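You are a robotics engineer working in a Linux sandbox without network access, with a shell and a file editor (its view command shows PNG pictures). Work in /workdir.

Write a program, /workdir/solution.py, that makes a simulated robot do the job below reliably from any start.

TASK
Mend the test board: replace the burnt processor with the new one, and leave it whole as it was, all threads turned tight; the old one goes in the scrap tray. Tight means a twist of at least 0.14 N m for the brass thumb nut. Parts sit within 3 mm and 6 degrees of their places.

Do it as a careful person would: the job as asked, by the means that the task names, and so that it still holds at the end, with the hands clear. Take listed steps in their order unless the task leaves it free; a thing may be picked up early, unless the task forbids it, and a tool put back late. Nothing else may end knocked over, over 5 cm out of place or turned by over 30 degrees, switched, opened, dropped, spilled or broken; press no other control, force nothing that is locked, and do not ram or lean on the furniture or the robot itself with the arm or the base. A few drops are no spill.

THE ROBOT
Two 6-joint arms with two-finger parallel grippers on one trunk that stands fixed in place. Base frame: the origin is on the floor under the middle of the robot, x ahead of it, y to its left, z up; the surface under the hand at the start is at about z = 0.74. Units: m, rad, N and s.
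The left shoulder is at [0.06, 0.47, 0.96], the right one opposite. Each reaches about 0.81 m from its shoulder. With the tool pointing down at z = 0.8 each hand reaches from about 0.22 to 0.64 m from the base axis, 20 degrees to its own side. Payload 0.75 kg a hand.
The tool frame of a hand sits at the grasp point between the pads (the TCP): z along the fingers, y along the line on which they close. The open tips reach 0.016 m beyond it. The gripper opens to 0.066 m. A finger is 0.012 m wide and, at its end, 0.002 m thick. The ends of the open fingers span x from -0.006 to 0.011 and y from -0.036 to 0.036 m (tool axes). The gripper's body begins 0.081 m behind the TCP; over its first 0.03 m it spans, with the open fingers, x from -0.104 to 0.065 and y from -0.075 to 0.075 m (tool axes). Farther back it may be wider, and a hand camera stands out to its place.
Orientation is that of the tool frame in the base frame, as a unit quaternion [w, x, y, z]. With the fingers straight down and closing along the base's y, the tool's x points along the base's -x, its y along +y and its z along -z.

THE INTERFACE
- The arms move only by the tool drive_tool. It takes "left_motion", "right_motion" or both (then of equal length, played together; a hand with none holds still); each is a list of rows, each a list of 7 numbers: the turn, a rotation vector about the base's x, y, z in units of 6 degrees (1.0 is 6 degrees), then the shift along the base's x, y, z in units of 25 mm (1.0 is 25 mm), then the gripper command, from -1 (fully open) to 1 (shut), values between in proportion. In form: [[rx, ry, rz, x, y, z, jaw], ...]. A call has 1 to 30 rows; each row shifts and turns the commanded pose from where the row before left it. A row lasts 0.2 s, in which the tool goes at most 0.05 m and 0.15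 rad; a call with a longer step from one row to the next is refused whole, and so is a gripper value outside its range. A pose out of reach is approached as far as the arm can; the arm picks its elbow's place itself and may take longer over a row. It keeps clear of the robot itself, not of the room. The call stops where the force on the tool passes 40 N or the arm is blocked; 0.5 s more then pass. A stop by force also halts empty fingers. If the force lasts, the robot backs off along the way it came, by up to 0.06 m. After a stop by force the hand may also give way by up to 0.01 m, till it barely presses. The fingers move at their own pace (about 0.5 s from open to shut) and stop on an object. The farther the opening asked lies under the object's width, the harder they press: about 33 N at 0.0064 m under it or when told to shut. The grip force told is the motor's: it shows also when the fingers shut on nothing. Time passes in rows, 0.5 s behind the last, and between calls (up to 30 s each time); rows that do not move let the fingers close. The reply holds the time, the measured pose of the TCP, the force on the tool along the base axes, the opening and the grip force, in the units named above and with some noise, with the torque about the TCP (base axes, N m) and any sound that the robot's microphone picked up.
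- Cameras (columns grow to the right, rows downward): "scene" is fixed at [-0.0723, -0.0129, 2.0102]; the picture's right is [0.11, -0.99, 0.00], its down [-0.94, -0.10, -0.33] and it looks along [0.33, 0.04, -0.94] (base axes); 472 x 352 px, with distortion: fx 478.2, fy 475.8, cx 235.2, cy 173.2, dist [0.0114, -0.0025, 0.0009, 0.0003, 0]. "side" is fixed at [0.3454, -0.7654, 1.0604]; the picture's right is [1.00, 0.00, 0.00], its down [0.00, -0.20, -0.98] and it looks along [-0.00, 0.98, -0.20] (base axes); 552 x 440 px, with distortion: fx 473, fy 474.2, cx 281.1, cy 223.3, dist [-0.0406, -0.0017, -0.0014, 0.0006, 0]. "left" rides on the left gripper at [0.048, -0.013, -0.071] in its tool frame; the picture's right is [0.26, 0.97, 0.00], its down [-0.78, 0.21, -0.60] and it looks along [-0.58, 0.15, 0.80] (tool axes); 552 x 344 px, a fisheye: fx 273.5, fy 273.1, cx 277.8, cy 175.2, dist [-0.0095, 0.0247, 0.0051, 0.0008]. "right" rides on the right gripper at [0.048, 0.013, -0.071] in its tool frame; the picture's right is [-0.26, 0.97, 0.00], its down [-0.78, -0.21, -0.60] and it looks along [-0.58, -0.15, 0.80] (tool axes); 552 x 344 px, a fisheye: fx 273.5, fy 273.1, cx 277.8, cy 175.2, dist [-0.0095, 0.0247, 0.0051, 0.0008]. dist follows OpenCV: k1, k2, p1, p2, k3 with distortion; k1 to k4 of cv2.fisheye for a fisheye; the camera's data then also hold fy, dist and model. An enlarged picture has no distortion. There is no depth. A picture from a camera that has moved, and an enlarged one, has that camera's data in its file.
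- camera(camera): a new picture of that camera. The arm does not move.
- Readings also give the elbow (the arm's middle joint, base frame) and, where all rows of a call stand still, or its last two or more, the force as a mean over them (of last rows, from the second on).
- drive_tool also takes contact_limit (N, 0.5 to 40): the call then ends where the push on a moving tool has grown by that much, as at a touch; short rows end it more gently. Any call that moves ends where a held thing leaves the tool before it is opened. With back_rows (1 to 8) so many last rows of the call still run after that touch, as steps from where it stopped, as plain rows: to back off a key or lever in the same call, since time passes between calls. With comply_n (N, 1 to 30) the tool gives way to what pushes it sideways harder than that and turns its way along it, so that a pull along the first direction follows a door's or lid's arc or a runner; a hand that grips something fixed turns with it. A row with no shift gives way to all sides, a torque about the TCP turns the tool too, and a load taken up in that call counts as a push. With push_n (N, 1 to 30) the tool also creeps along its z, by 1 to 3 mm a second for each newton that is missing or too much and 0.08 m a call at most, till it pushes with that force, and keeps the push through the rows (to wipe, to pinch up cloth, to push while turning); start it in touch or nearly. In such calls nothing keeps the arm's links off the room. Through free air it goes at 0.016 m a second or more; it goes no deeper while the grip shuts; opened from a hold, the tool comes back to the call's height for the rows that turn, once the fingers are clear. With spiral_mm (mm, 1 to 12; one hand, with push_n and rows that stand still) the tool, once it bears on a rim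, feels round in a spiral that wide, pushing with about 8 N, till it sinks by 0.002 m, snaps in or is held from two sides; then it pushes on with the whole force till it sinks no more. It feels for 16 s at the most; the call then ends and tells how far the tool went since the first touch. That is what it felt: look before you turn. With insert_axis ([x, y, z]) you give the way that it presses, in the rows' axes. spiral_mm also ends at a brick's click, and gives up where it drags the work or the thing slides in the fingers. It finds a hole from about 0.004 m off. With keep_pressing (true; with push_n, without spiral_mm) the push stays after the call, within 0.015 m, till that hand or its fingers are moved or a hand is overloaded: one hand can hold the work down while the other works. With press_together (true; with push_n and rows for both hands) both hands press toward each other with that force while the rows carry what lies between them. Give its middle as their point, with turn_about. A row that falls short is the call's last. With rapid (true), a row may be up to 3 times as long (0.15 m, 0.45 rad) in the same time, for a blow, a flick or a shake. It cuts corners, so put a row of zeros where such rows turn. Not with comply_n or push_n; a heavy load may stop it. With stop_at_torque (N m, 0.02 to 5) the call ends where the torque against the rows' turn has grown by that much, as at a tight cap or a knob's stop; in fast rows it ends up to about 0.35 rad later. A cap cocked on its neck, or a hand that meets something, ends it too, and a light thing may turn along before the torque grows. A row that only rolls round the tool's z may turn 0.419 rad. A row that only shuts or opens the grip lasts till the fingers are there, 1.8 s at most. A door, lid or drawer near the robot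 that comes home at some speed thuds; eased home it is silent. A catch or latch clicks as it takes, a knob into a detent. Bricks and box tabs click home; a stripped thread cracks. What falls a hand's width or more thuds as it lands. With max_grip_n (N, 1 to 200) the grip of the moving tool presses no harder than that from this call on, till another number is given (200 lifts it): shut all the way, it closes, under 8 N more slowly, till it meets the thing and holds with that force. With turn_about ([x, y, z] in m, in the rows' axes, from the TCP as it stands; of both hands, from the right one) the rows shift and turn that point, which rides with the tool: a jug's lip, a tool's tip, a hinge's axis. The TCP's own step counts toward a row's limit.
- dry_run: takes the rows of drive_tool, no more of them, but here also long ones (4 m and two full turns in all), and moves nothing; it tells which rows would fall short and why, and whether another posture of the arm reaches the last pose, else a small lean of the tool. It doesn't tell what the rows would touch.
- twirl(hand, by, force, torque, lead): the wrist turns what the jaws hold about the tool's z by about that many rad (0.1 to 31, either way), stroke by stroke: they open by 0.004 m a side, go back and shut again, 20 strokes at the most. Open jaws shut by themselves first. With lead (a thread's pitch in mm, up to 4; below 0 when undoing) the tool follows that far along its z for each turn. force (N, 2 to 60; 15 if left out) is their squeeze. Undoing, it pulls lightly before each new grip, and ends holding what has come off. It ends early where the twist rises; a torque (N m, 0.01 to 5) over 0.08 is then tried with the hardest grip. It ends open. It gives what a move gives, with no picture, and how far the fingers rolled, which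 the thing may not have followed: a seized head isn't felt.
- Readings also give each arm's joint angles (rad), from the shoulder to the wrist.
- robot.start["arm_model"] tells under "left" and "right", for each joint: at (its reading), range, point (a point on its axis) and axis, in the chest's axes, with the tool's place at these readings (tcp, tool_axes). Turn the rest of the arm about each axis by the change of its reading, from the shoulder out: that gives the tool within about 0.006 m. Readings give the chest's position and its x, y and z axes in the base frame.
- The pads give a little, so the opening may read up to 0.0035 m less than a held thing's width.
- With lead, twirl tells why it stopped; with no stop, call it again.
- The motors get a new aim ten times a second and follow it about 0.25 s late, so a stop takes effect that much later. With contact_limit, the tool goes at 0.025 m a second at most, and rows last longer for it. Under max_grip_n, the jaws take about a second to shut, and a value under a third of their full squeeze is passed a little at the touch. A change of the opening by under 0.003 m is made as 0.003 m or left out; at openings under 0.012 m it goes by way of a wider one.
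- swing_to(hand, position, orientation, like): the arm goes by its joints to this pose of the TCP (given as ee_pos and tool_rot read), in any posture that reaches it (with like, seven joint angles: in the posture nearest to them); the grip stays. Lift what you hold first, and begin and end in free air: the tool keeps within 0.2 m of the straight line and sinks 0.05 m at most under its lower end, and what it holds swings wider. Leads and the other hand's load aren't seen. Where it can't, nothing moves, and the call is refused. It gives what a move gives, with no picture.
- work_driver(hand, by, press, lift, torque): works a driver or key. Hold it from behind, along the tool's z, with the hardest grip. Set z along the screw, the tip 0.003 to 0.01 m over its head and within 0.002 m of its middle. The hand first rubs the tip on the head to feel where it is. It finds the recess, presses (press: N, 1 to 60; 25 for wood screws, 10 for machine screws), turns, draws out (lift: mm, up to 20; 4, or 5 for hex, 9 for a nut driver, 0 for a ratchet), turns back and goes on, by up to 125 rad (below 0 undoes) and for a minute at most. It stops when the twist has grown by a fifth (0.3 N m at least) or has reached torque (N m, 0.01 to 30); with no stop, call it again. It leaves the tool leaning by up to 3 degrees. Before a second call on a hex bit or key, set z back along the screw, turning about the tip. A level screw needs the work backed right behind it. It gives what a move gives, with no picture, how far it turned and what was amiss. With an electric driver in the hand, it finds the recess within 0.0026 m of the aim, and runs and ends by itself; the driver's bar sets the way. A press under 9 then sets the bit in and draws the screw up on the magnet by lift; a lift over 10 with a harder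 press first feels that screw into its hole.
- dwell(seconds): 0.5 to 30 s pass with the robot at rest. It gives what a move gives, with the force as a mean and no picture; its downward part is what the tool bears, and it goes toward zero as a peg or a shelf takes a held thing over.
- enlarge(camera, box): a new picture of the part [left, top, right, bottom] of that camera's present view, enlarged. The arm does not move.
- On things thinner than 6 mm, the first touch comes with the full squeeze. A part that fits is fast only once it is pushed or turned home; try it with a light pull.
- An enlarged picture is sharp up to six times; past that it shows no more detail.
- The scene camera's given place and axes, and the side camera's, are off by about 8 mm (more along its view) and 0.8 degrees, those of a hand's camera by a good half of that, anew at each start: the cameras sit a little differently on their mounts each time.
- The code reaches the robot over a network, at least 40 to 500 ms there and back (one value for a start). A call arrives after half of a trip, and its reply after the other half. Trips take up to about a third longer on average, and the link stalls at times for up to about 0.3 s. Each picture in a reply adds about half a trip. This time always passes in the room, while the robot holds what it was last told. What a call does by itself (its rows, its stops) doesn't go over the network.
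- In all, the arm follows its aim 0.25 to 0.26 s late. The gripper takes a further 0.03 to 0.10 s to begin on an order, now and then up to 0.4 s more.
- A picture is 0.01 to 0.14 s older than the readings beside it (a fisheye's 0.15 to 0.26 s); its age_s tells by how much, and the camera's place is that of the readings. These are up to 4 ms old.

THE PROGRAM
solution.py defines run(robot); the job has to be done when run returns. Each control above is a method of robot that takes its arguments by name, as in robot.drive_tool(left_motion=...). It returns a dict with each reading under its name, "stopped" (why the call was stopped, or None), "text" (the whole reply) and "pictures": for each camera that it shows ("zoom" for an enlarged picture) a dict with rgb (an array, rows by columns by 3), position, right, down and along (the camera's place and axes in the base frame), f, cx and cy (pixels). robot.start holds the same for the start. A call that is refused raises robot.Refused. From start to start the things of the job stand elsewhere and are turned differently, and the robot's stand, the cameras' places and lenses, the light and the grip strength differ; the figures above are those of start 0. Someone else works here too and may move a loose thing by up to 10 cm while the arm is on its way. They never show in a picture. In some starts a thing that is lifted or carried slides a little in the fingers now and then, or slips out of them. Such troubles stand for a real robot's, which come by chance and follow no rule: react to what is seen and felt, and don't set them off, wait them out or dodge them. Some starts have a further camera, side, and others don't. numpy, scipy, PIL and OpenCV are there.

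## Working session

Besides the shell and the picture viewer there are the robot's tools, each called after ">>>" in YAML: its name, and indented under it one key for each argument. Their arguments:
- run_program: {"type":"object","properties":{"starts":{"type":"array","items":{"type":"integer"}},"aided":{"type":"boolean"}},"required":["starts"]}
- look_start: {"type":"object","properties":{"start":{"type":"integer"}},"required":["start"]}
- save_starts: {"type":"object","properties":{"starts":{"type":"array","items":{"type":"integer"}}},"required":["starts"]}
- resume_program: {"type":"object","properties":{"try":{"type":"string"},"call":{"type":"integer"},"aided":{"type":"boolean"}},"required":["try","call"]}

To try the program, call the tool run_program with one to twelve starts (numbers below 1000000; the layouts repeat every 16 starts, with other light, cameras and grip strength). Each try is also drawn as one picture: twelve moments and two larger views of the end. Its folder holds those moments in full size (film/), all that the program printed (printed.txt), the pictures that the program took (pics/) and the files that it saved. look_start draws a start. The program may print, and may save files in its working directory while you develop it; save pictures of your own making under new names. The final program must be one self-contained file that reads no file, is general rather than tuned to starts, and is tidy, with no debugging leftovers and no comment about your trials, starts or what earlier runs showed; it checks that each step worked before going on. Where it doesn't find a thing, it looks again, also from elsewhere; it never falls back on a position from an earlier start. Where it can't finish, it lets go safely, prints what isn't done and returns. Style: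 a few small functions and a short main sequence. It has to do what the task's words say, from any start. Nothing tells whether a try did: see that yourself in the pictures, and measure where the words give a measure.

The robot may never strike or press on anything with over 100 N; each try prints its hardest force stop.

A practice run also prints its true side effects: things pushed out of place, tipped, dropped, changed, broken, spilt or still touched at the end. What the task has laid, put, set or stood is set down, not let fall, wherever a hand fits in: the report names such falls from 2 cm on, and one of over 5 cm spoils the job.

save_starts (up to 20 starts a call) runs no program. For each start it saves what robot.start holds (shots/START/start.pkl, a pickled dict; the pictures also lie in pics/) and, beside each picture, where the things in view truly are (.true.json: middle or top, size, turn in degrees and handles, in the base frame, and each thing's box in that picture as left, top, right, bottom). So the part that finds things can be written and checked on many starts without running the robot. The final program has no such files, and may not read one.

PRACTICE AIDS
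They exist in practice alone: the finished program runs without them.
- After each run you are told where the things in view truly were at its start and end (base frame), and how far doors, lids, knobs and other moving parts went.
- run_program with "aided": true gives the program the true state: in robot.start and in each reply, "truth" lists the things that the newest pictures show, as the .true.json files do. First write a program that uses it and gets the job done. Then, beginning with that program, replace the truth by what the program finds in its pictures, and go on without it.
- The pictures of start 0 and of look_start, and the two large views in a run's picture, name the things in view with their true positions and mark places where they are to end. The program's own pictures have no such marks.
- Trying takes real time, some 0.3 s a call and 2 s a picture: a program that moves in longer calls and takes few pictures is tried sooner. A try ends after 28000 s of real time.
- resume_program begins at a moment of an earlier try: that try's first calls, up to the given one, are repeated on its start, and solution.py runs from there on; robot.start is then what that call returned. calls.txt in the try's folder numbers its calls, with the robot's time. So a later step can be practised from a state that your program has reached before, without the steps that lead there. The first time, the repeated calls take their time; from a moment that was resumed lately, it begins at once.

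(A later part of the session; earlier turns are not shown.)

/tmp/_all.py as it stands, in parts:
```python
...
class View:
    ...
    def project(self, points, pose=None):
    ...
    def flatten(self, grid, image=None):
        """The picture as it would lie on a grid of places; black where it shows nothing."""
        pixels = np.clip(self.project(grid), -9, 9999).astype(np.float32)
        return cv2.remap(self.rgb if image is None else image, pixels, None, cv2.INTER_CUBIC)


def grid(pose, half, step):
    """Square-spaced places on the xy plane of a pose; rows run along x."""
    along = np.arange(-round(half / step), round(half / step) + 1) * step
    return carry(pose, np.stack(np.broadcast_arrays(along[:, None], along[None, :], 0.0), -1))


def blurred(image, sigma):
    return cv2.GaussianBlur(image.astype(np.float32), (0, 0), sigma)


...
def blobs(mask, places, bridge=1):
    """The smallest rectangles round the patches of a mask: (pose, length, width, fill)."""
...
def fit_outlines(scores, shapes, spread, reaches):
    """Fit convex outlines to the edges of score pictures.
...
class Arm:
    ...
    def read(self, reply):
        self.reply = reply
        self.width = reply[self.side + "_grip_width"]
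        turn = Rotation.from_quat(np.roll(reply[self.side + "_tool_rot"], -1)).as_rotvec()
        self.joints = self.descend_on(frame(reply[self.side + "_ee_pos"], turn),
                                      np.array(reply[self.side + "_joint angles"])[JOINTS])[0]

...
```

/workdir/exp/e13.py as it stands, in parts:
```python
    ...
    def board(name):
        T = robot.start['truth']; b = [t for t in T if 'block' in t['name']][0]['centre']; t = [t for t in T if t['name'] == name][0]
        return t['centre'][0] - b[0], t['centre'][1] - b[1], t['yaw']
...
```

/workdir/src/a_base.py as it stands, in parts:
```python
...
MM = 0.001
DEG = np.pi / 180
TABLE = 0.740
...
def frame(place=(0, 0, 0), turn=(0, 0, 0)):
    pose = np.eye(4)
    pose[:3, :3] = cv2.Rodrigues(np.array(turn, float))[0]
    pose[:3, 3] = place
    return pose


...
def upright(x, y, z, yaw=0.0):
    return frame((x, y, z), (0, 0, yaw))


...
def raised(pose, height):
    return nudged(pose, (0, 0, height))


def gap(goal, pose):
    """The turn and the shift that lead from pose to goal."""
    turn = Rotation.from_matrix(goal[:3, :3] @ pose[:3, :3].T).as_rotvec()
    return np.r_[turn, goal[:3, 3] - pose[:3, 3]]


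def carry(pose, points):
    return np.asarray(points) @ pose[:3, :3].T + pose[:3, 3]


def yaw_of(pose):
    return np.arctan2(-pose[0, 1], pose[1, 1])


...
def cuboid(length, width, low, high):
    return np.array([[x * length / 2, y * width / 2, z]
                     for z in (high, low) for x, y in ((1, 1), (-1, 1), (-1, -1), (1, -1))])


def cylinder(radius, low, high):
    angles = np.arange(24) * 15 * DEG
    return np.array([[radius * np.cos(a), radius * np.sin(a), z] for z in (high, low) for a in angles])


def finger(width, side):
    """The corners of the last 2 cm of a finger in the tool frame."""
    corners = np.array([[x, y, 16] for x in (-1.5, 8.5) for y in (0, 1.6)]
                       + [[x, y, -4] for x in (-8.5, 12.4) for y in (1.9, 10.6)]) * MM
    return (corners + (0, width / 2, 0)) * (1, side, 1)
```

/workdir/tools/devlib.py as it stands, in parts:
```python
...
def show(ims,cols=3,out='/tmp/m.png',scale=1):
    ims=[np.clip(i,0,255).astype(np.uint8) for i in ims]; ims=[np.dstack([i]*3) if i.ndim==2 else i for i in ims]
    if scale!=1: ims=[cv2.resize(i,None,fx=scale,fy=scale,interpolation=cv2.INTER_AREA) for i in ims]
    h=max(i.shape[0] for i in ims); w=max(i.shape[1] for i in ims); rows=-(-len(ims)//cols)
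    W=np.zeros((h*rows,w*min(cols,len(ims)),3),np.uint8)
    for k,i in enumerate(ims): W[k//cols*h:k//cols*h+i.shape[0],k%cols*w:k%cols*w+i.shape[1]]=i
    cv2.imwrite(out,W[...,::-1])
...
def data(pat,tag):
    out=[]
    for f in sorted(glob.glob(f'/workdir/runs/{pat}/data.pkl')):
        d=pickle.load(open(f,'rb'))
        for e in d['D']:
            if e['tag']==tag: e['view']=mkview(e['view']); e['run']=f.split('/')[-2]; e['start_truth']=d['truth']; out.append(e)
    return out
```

View /tmp/m.png

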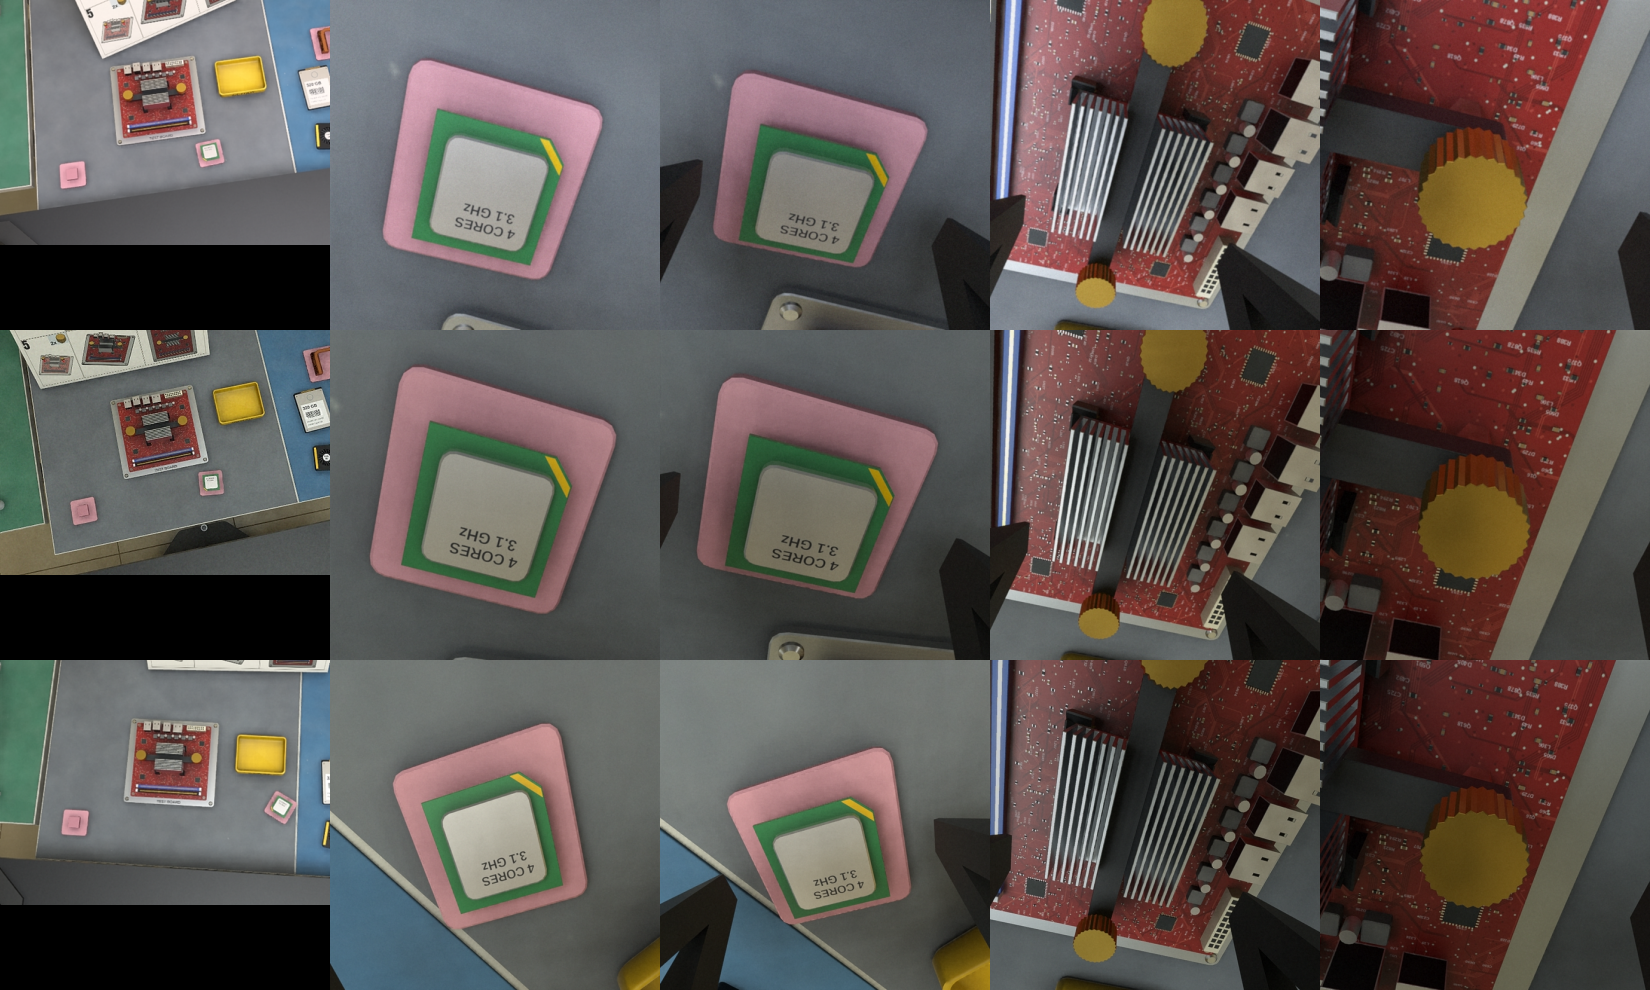

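```bash
cd /workdir && cat > /tmp/v.py <<'E'
exec(open('/workdir/tools/devlib.py').read())
ims=[]
G=grid(upright(0,0,.797),0.04,0.16*MM)
for r in ('025_start16','025_start26'):
    for e in data(r,'block')[:2]:
        f=e['view'].flatten(G); ims.append(f)
        p=f.min(-1)[:,220:330].mean(1); pk=[i for i in range(3,len(p)-3) if p[i]==p[max(0,i-8):i+9].max() and p[i]>.6*p.max()]
        print(((np.array(pk)-250)*.16).round(1))
for r in ('025_start16','025_start26'):
    e=data(r,'chip')[1]; T=e['start_truth']; b=[t for t in T if 'block' in t['name']][0]['centre']; t=[t for t in T if t['name']=='new processor'][0]
    ims.append(e['view'].flatten(grid(upright(t['centre'][0]-b[0],t['centre'][1]-b[1],.7543,(t['yaw']+90)*DEG),0.025,0.1*MM)))
show(ims,3)
E
python3 /tmp/v.py
```

```text
[-28.2 -24.6 -21.3 -17.9 -14.4 -11.   -7.5   8.   11.5  14.9  18.4  21.9  25.3  28.8]
[-28.5 -25.  -21.6 -18.2 -14.7 -11.2  -7.8   7.7  11.   14.6  18.1  21.   24.5  27.8]
[-28.  -25.  -21.1 -18.1 -14.2 -10.7  -7.4   8.2  11.7  15.2]
[-28.6 -25.3 -21.8 -18.4 -14.9 -11.4  -7.5   8.   11.5  14.9  18.4]
```

View /tmp/m.png

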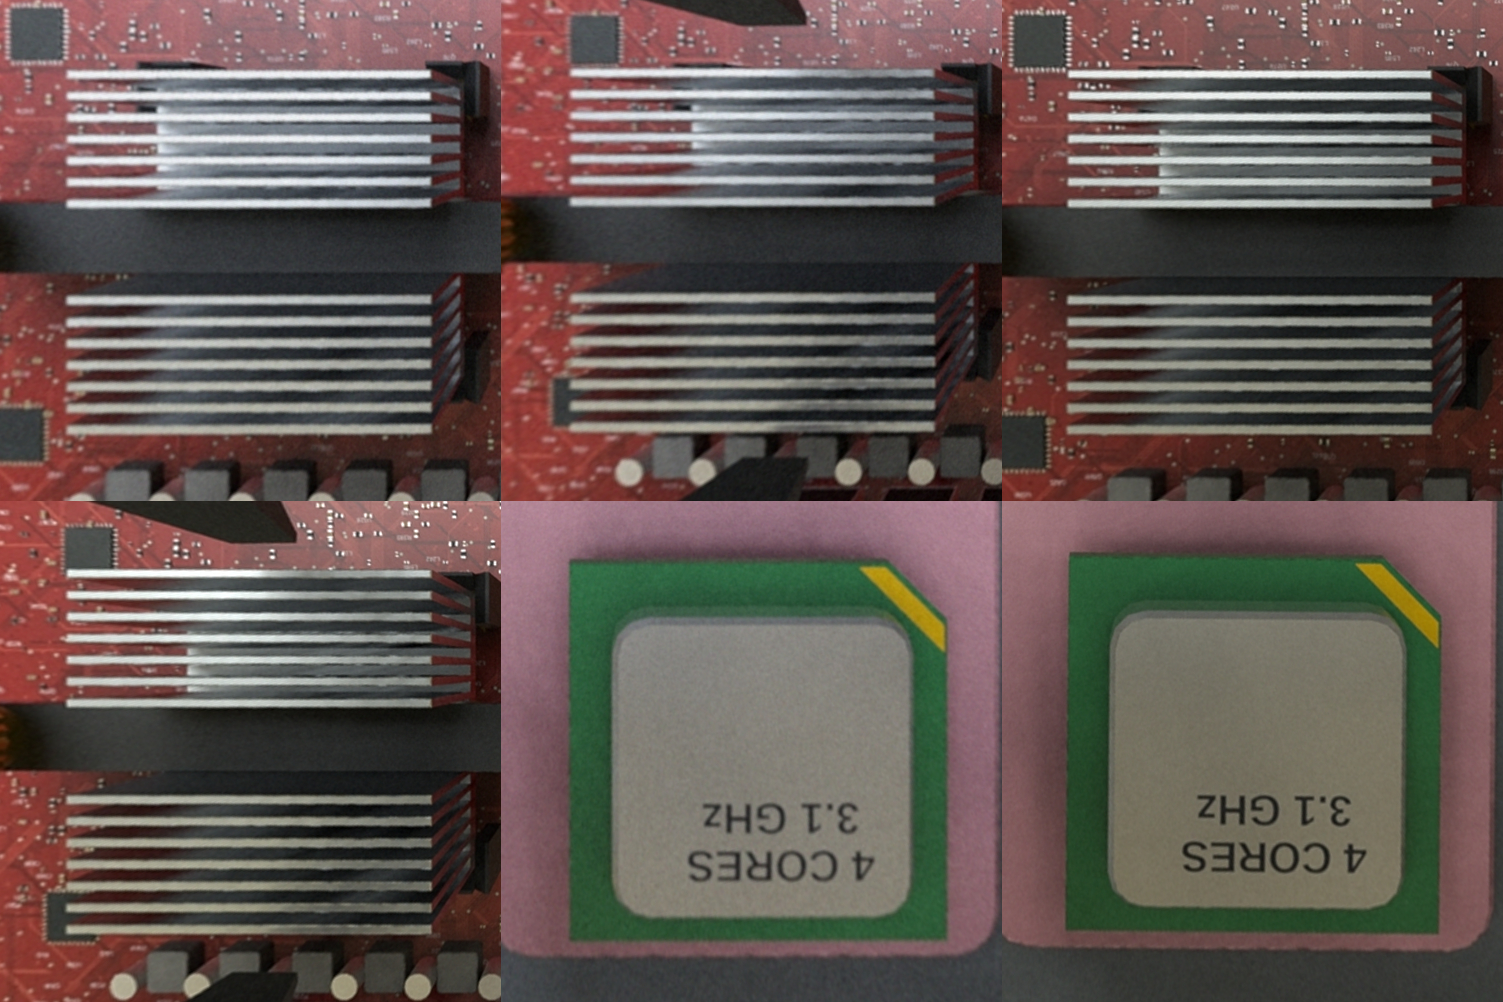

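```bash
cd /workdir && cat > src/d_parts.py <<'E'
# ---------------------------------------------------------------- the parts

def log_colours(rgb):
    return 100 * np.moveaxis(np.log(np.maximum(rgb, 0) + 10), -1, 0)


def greenness(rgb):
    red, green, blue = log_colours(rgb)
    return green - np.maximum(red, blue)


def yellowness(rgb):
    red, green, blue = log_colours(rgb)
    return np.minimum(red, green) - blue


def lightness(rgb):
    return log_colours(rgb).mean(0)


class Part:
    """A loose thing. Its frame lies in the middle of its underside; pose is where it was last seen."""

    def __init__(self, name, pose):
        self.name, self.pose = name, pose

    def patches(self, view, places, tint, level, size):
        """The poses of the patches of a colour that have about this size."""
        mask = blurred(tint(view.flatten(places + (0, 0, self.middle))), 1.0) > level
        return [raised(pose, -self.middle) for pose, length, width, fill in blobs(mask, places + (0, 0, self.middle), 5)
                if abs(length - size[0]) < size[2] and abs(width - size[1]) < size[2] and fill > 0.6]

    def fit(self, view, pose, shift, turn, hidden=()):
        """The pose near this one at which the part's edges fit the picture, and how well they do."""
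        score = blurred(self.tint(view.rgb), 1.2)
        for corners in hidden:
            hull = cv2.convexHull(np.clip(view.project(corners), -3000, 3000).astype(np.int32))
            cv2.fillConvexPoly(score, hull, np.nan)
            cv2.polylines(score, [hull], True, np.nan, 8)
        pixel = view.focus[0] / norm(pose[:3, 3] - view.pose[:3, 3])
        reaches = [max(round(reach * pixel), 2) for reach in self.play * np.array([1, 0.6, 0.3, 0.15])]
        x, match = fit_outlines([score] * len(self.faces),
                                lambda x: [view.project(carry(pose @ frame(x[:3], x[3:]), face)) for face in self.faces],
                                np.r_[shift, turn], reaches)
        return pose @ frame(x[:3], x[3:]), match


class Nut(Part):
    faces = [cylinder(10.75 * MM, 21 * MM, 21 * MM)[:24], cylinder(10.75 * MM, 8 * MM, 21 * MM)]
    middle, top, radius, play = 15 * MM, 21 * MM, 11 * MM, 3 * MM

    def tint(self, rgb):
        return rgb[..., :2].min(-1) - rgb[..., 2]

    def sight(self, view, places):
        return [upright(*pose[:3, 3]) for pose in self.patches(view, places, yellowness, 45, (0.025, 0.022, 0.007))]


class Tray(Part):
    faces = [cuboid(0.110, 0.085, 0, 22 * MM)]
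    middle, top, radius, play = 14 * MM, 22 * MM, 70 * MM, 8 * MM
    tint = staticmethod(yellowness)

    def sight(self, view, places):
        return self.patches(view, places, yellowness, 45, (0.113, 0.088, 0.014))


class Chip(Part):
    """At yaw 0 its gold corner lies toward -x, +y, as it does in the socket."""
    faces = [np.array([[x, y, z] for z in (0, 1.3) for x, y in
                       ((18.75, 18.75), (-9.7, 18.75), (-18.75, 9.7), (-18.75, -18.75), (18.75, -18.75))]) * MM]
    middle, top, radius, play = 1 * MM, 4 * MM, 27 * MM, 3 * MM
    tint = staticmethod(greenness)

    def __init__(self, name, pose, burnt):
        super().__init__(name, pose)
        self.burnt = burnt

    def sight(self, view, places):
        stripe = np.array([[-15 + d, 15 + d, 1.3] for d in np.linspace(-3, 3, 9)]) * MM
        found = []
        for pose in self.patches(view, places, greenness, 14, (0.038, 0.037, 0.007)):
            lid = np.median(view.flatten(grid(raised(pose, self.top), 12 * MM, MM)), axis=(0, 1))
            if (lid[0] > 1.35 * lid[2]) == self.burnt:
                turns = [pose @ upright(0, 0, 0, quarter * np.pi / 2) for quarter in range(4)]
                found.append(max(turns, key=lambda turned: np.percentile(yellowness(
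                    view.flatten(grid(turned @ upright(-0.015, 0.015, MM), 4 * MM, MM / 2))), 90)))
        return found


class Block(Part):
    """At yaw 0 its fins and the slot for the bar run along y."""
    faces = [cuboid(1.3 * MM, 58 * MM, 34 * MM, 34 * MM)[:4] + (side * (7.7 + 3.44 * fin) * MM, 0, 0)
             for side in (-1, 1) for fin in range(7)]
    middle, top, radius, play = 34 * MM, 34 * MM, 41 * MM, 1.2 * MM
    tint = staticmethod(lightness)

    def sight(self, view, places):
        """Match the stripes of the fins' tops, at every yaw."""
        step = norm(places[1, 0] - places[0, 0])
        light = lightness(view.flatten(places + (0, 0, self.top)))
        ridges = np.clip(blurred(light, 0.3 * MM / step) - blurred(light, 1.4 * MM / step), -15, 15)
        best = (0.3, None)
        for yaw in yaw_of(self.pose) + np.arange(-90, 90, 1.5) * DEG:
            x, y, _ = np.moveaxis(abs(carry(upright(0, 0, 0, -yaw), grid(np.eye(4), 42 * MM, step))), -1, 0) / MM
            stripes = (np.cos((x - 7.7) * 2 * np.pi / 3.44) * (x > 5) * (x < 31) * (y < 29)).astype(np.float32)
            _, top, _, (col, row) = cv2.minMaxLoc(cv2.matchTemplate(ridges, stripes, cv2.TM_CCOEFF_NORMED))
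            if top > best[0]:
                best = (top, upright(*places[row + len(x) // 2, col + len(x) // 2], yaw))
        return [] if best[1] is None else [best[1]]


class Bar(Part):
    faces = [cuboid(13 * MM, 136 * MM, 0, 9 * MM)]
    middle, top, radius, play = 5 * MM, 9 * MM, 69 * MM, 3 * MM

    def tint(self, rgb):
        return -log_colours(rgb).max(0)


def free_room(view, places):
    """For each place, how far it lies inside the bare mat round the board."""
    step = norm(places[1, 0] - places[0, 0])
    flat = view.flatten(places)
    colours = np.array([blurred(colour, 1.0) for colour in log_colours(flat)])
    steep = np.hypot(*np.gradient(colours, axis=(1, 2))).max(0) > 3.5
    _, labels = cv2.connectedComponents((~steep & flat.any(-1)).astype(np.uint8), connectivity=4)
    beside = labels[abs(abs(places[..., :2]).max(-1) - 0.115) < 0.008]
    mat = cv2.morphologyEx((labels == np.bincount(beside[beside > 0]).argmax()).astype(np.uint8),
                           cv2.MORPH_CLOSE, np.ones((3, 3)))
    return cv2.distanceTransform(np.pad(mat, 1), cv2.DIST_L2, 5)[1:-1, 1:-1] * step


E
cat > /tmp/v.py <<'E'
exec(open('/workdir/tools/devlib.py').read())
import time
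def tru(e,name):
    T=e['start_truth']; b=[t for t in T if 'block' in t['name']][0]['centre']; t=[t for t in T if t['name']==name][0]
    return upright(t['centre'][0]-b[0],t['centre'][1]-b[1],t['foot_top_z'][0],(t['yaw']+90)*DEG)
def fmt(p,t): g=gap(p,t); return f'{g[3:]/MM} {g[:3]/DEG}'
ims=[]
for e in data('025*','survey'):
    v=e['view']; G=grid(upright(-0.04,0,TABLE),0.36,1.5*MM); r=free_room(v,G); f=v.flatten(G); f[...,1]+=np.where(r>0,r*1500,0); ims.append(f)
    G=grid(upright(-0.04,0,TABLE),0.36,1*MM)
    print(e['run'],[fmt(p,tru(e,'new processor')) for p in Chip('',None,False).sight(v,G)],[fmt(p,tru(e,'scrap tray')) for p in Tray('',None).sight(v,G)],[p[:2,3]/MM for p in Nut('',None).sight(v,G+(0,0,.038))])
for tag,part,name in (('chip',Chip('',None,False),'new processor'),('block',Block('',upright(0,0,0)),'finned aluminium block'),('nut',Nut('',None),None),('tray',Tray('',None),'scrap tray')):
  for e in data('025*',tag):
    v=e['view']; t=tru(e,name) if name else upright(0,.06 if e['side']=='left' else -.06,.778); t0=time.time()
    if tag=='tray': t=t@upright(0,0,0,-np.pi/2); s=[t]
    else: s=part.sight(v,grid(upright(*t[:3,3]),0.06,0.4*MM))
    hid=[carry(e['tool'],finger(e['width'],k)) for k in (-1,1)]
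    for p in s:
        q,m=part.fit(v,p,np.array([3,3,5])*MM,np.array([1,1,5 if name else .01])*DEG*(1 if tag!='nut' else .1),hid); print(tag,e['run'][4:],e['side'][0],fmt(p,t),'->',fmt(q,t),round(m,2),round(time.time()-t0,1))
    if not s: print(tag,e['run'],'none')
show(ims,3)
E
python3 /tmp/v.py
```

```text
025_start16 [] ['[ 0.5 -0.   0. ] [  0.   0. -90.]'] [array([  1.5, -59.5]), array([ 1., 61.])]
025_start26 [] ['[ 1.5 -0.   0. ] [  0.   0. -90.]'] [array([258., 182.]), array([ 0.5, 61. ]), array([  0., -60.])]
025_start28 [] ['[ 2.  -0.5  0. ] [  0.   0. -90.]'] [array([ 1.3, 61.4]), array([  1., -59.])]
chip start16 l [0.03 0.03 0.  ] [0.   0.   0.09] -> [-0.05 -0.07  0.32] [0.26 0.54 0.16] 1.0 0.0
chip start16 l [0.02 0.72 0.  ] [0.   0.   0.09] -> [-0.14  0.56  0.46] [0.17 0.36 0.15] 1.0 0.0
chip start16 r [0.24 0.03 0.  ] [0.   0.   0.09] -> [0.12 0.09 0.54] [-0.21  0.64  0.03] 0.92 0.0
chip start16 r [0.15 0.05 0.  ] [0.   0.   0.09] -> [0.17 0.13 0.15] [-0.18  0.59 -0.02] 0.9 0.0
chip start26 l [-0.52  0.12  0.  ] [ 0.    0.   -0.48] -> [ 0.01  0.12 -1.31] [ 0.4   0.32 -0.45] 1.0 0.0
chip start26 l [-0.57  0.21  0.  ] [ 0.    0.   -0.52] -> [-0.    0.2  -0.85] [ 0.36  0.33 -0.45] 1.0 0.0
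chip start26 r [-0.48  0.01  0.  ] [ 0.    0.   -0.58] -> [-0.32 -0.03 -0.47] [ 0.05  0.36 -0.51] 0.95 0.0
chip start26 r [-0.35 -0.08  0.  ] [ 0.    0.   -0.48] -> [ 0.01 -0.16 -0.61] [-0.05  0.34 -0.53] 0.91 0.0
chip start28 r [ 0.14 -1.19  0.  ] [0.   0.   0.56] -> [-0.03 -0.99  0.96] [0.25 0.54 0.55] 1.0 0.0
chip start28 r [ 0.47 -1.07  0.  ] [0.  0.  0.5] -> [ 0.04 -0.49  1.61] [0.25 0.7  0.43] 0.92 0.0
block start16 l [0.4 0.  0. ] [0. 0. 0.] -> [ 0.33 -0.43  0.22] [-0.62 -0.25  0.06] 1.0 0.9
block start16 l [0.  0.4 0. ] [0. 0. 0.] -> [-0.07 -0.21 -0.12] [-0.66 -0.03  0.01] 1.0 0.7
block start26 l [ 0.4 -0.4  0. ] [0. 0. 0.] -> [ 0.35 -0.38  0.39] [-0.24 -0.29 -0.03] 1.0 0.6
block start26 l [0.  0.4 0. ] [0. 0. 0.] -> [-0.01 -0.08  0.36] [-0.22 -0.08 -0.02] 0.99 0.7
block start28 l [0. 0. 0.] [0. 0. 0.] -> [ 0.18 -0.28 -0.24] [-0.5  -0.35  0.15] 1.0 0.6
block start28 l [0.  0.4 0. ] [0. 0. 0.] -> [ 0.15 -0.22 -0.24] [-0.54 -0.35  0.12] 1.0 0.6
nut start16 l [1.27 1.85 0.  ] [0. 0. 0.] -> [0.33 1.25 0.45] [ 0.01 -0.   -0.  ] 0.74 0.1
nut start16 l [1.11 0.32 0.  ] [0. 0. 0.] -> [-0.25  0.43  0.25] [0. 0. 0.] 0.74 0.1
nut start26 l [0.6 1.  0. ] [0. 0. 0.] -> [-0.49  0.21  0.87] [ 0.   -0.01  0.  ] 0.71 0.1
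nut start26 l [0.55 0.99 0.  ] [0. 0. 0.] -> [-0.64  0.11  0.6 ] [ 0.01 -0.01  0.  ] 0.74 0.1
nut start28 l [0.6 1.4 0. ] [0. 0. 0.] -> [-0.35  0.63  0.08] [-0. -0. -0.] 0.71 0.1
nut start28 l [0.6 1.2 0. ] [0. 0. 0.] -> [-0.41  0.51  0.23] [-0. -0. -0.] 0.75 0.1
tray start16 l [0. 0. 0.] [0. 0. 0.] -> [-0.26  0.3  -0.57] [-0.43  0.26 -0.77] 0.83 0.0
tray start16 r [0. 0. 0.] [0. 0. 0.] -> [ 0.47 -1.85  0.52] [0.25 0.13 0.85] 0.81 0.0
tray start26 r [0. 0. 0.] [0. 0. 0.] -> [-0.17 -2.48  0.09] [0.22 0.16 0.44] 0.83 0.0
tray start28 l [0. 0. 0.] [0. 0. 0.] -> [-3.45  1.51  2.69] [-0.26  0.19 -0.49] 0.69 0.0
tray start28 r [0. 0. 0.] [0. 0. 0.] -> [-3.28 -0.52  1.7 ] [-1.06 -0.43 -1.86] 0.73 0.0
```

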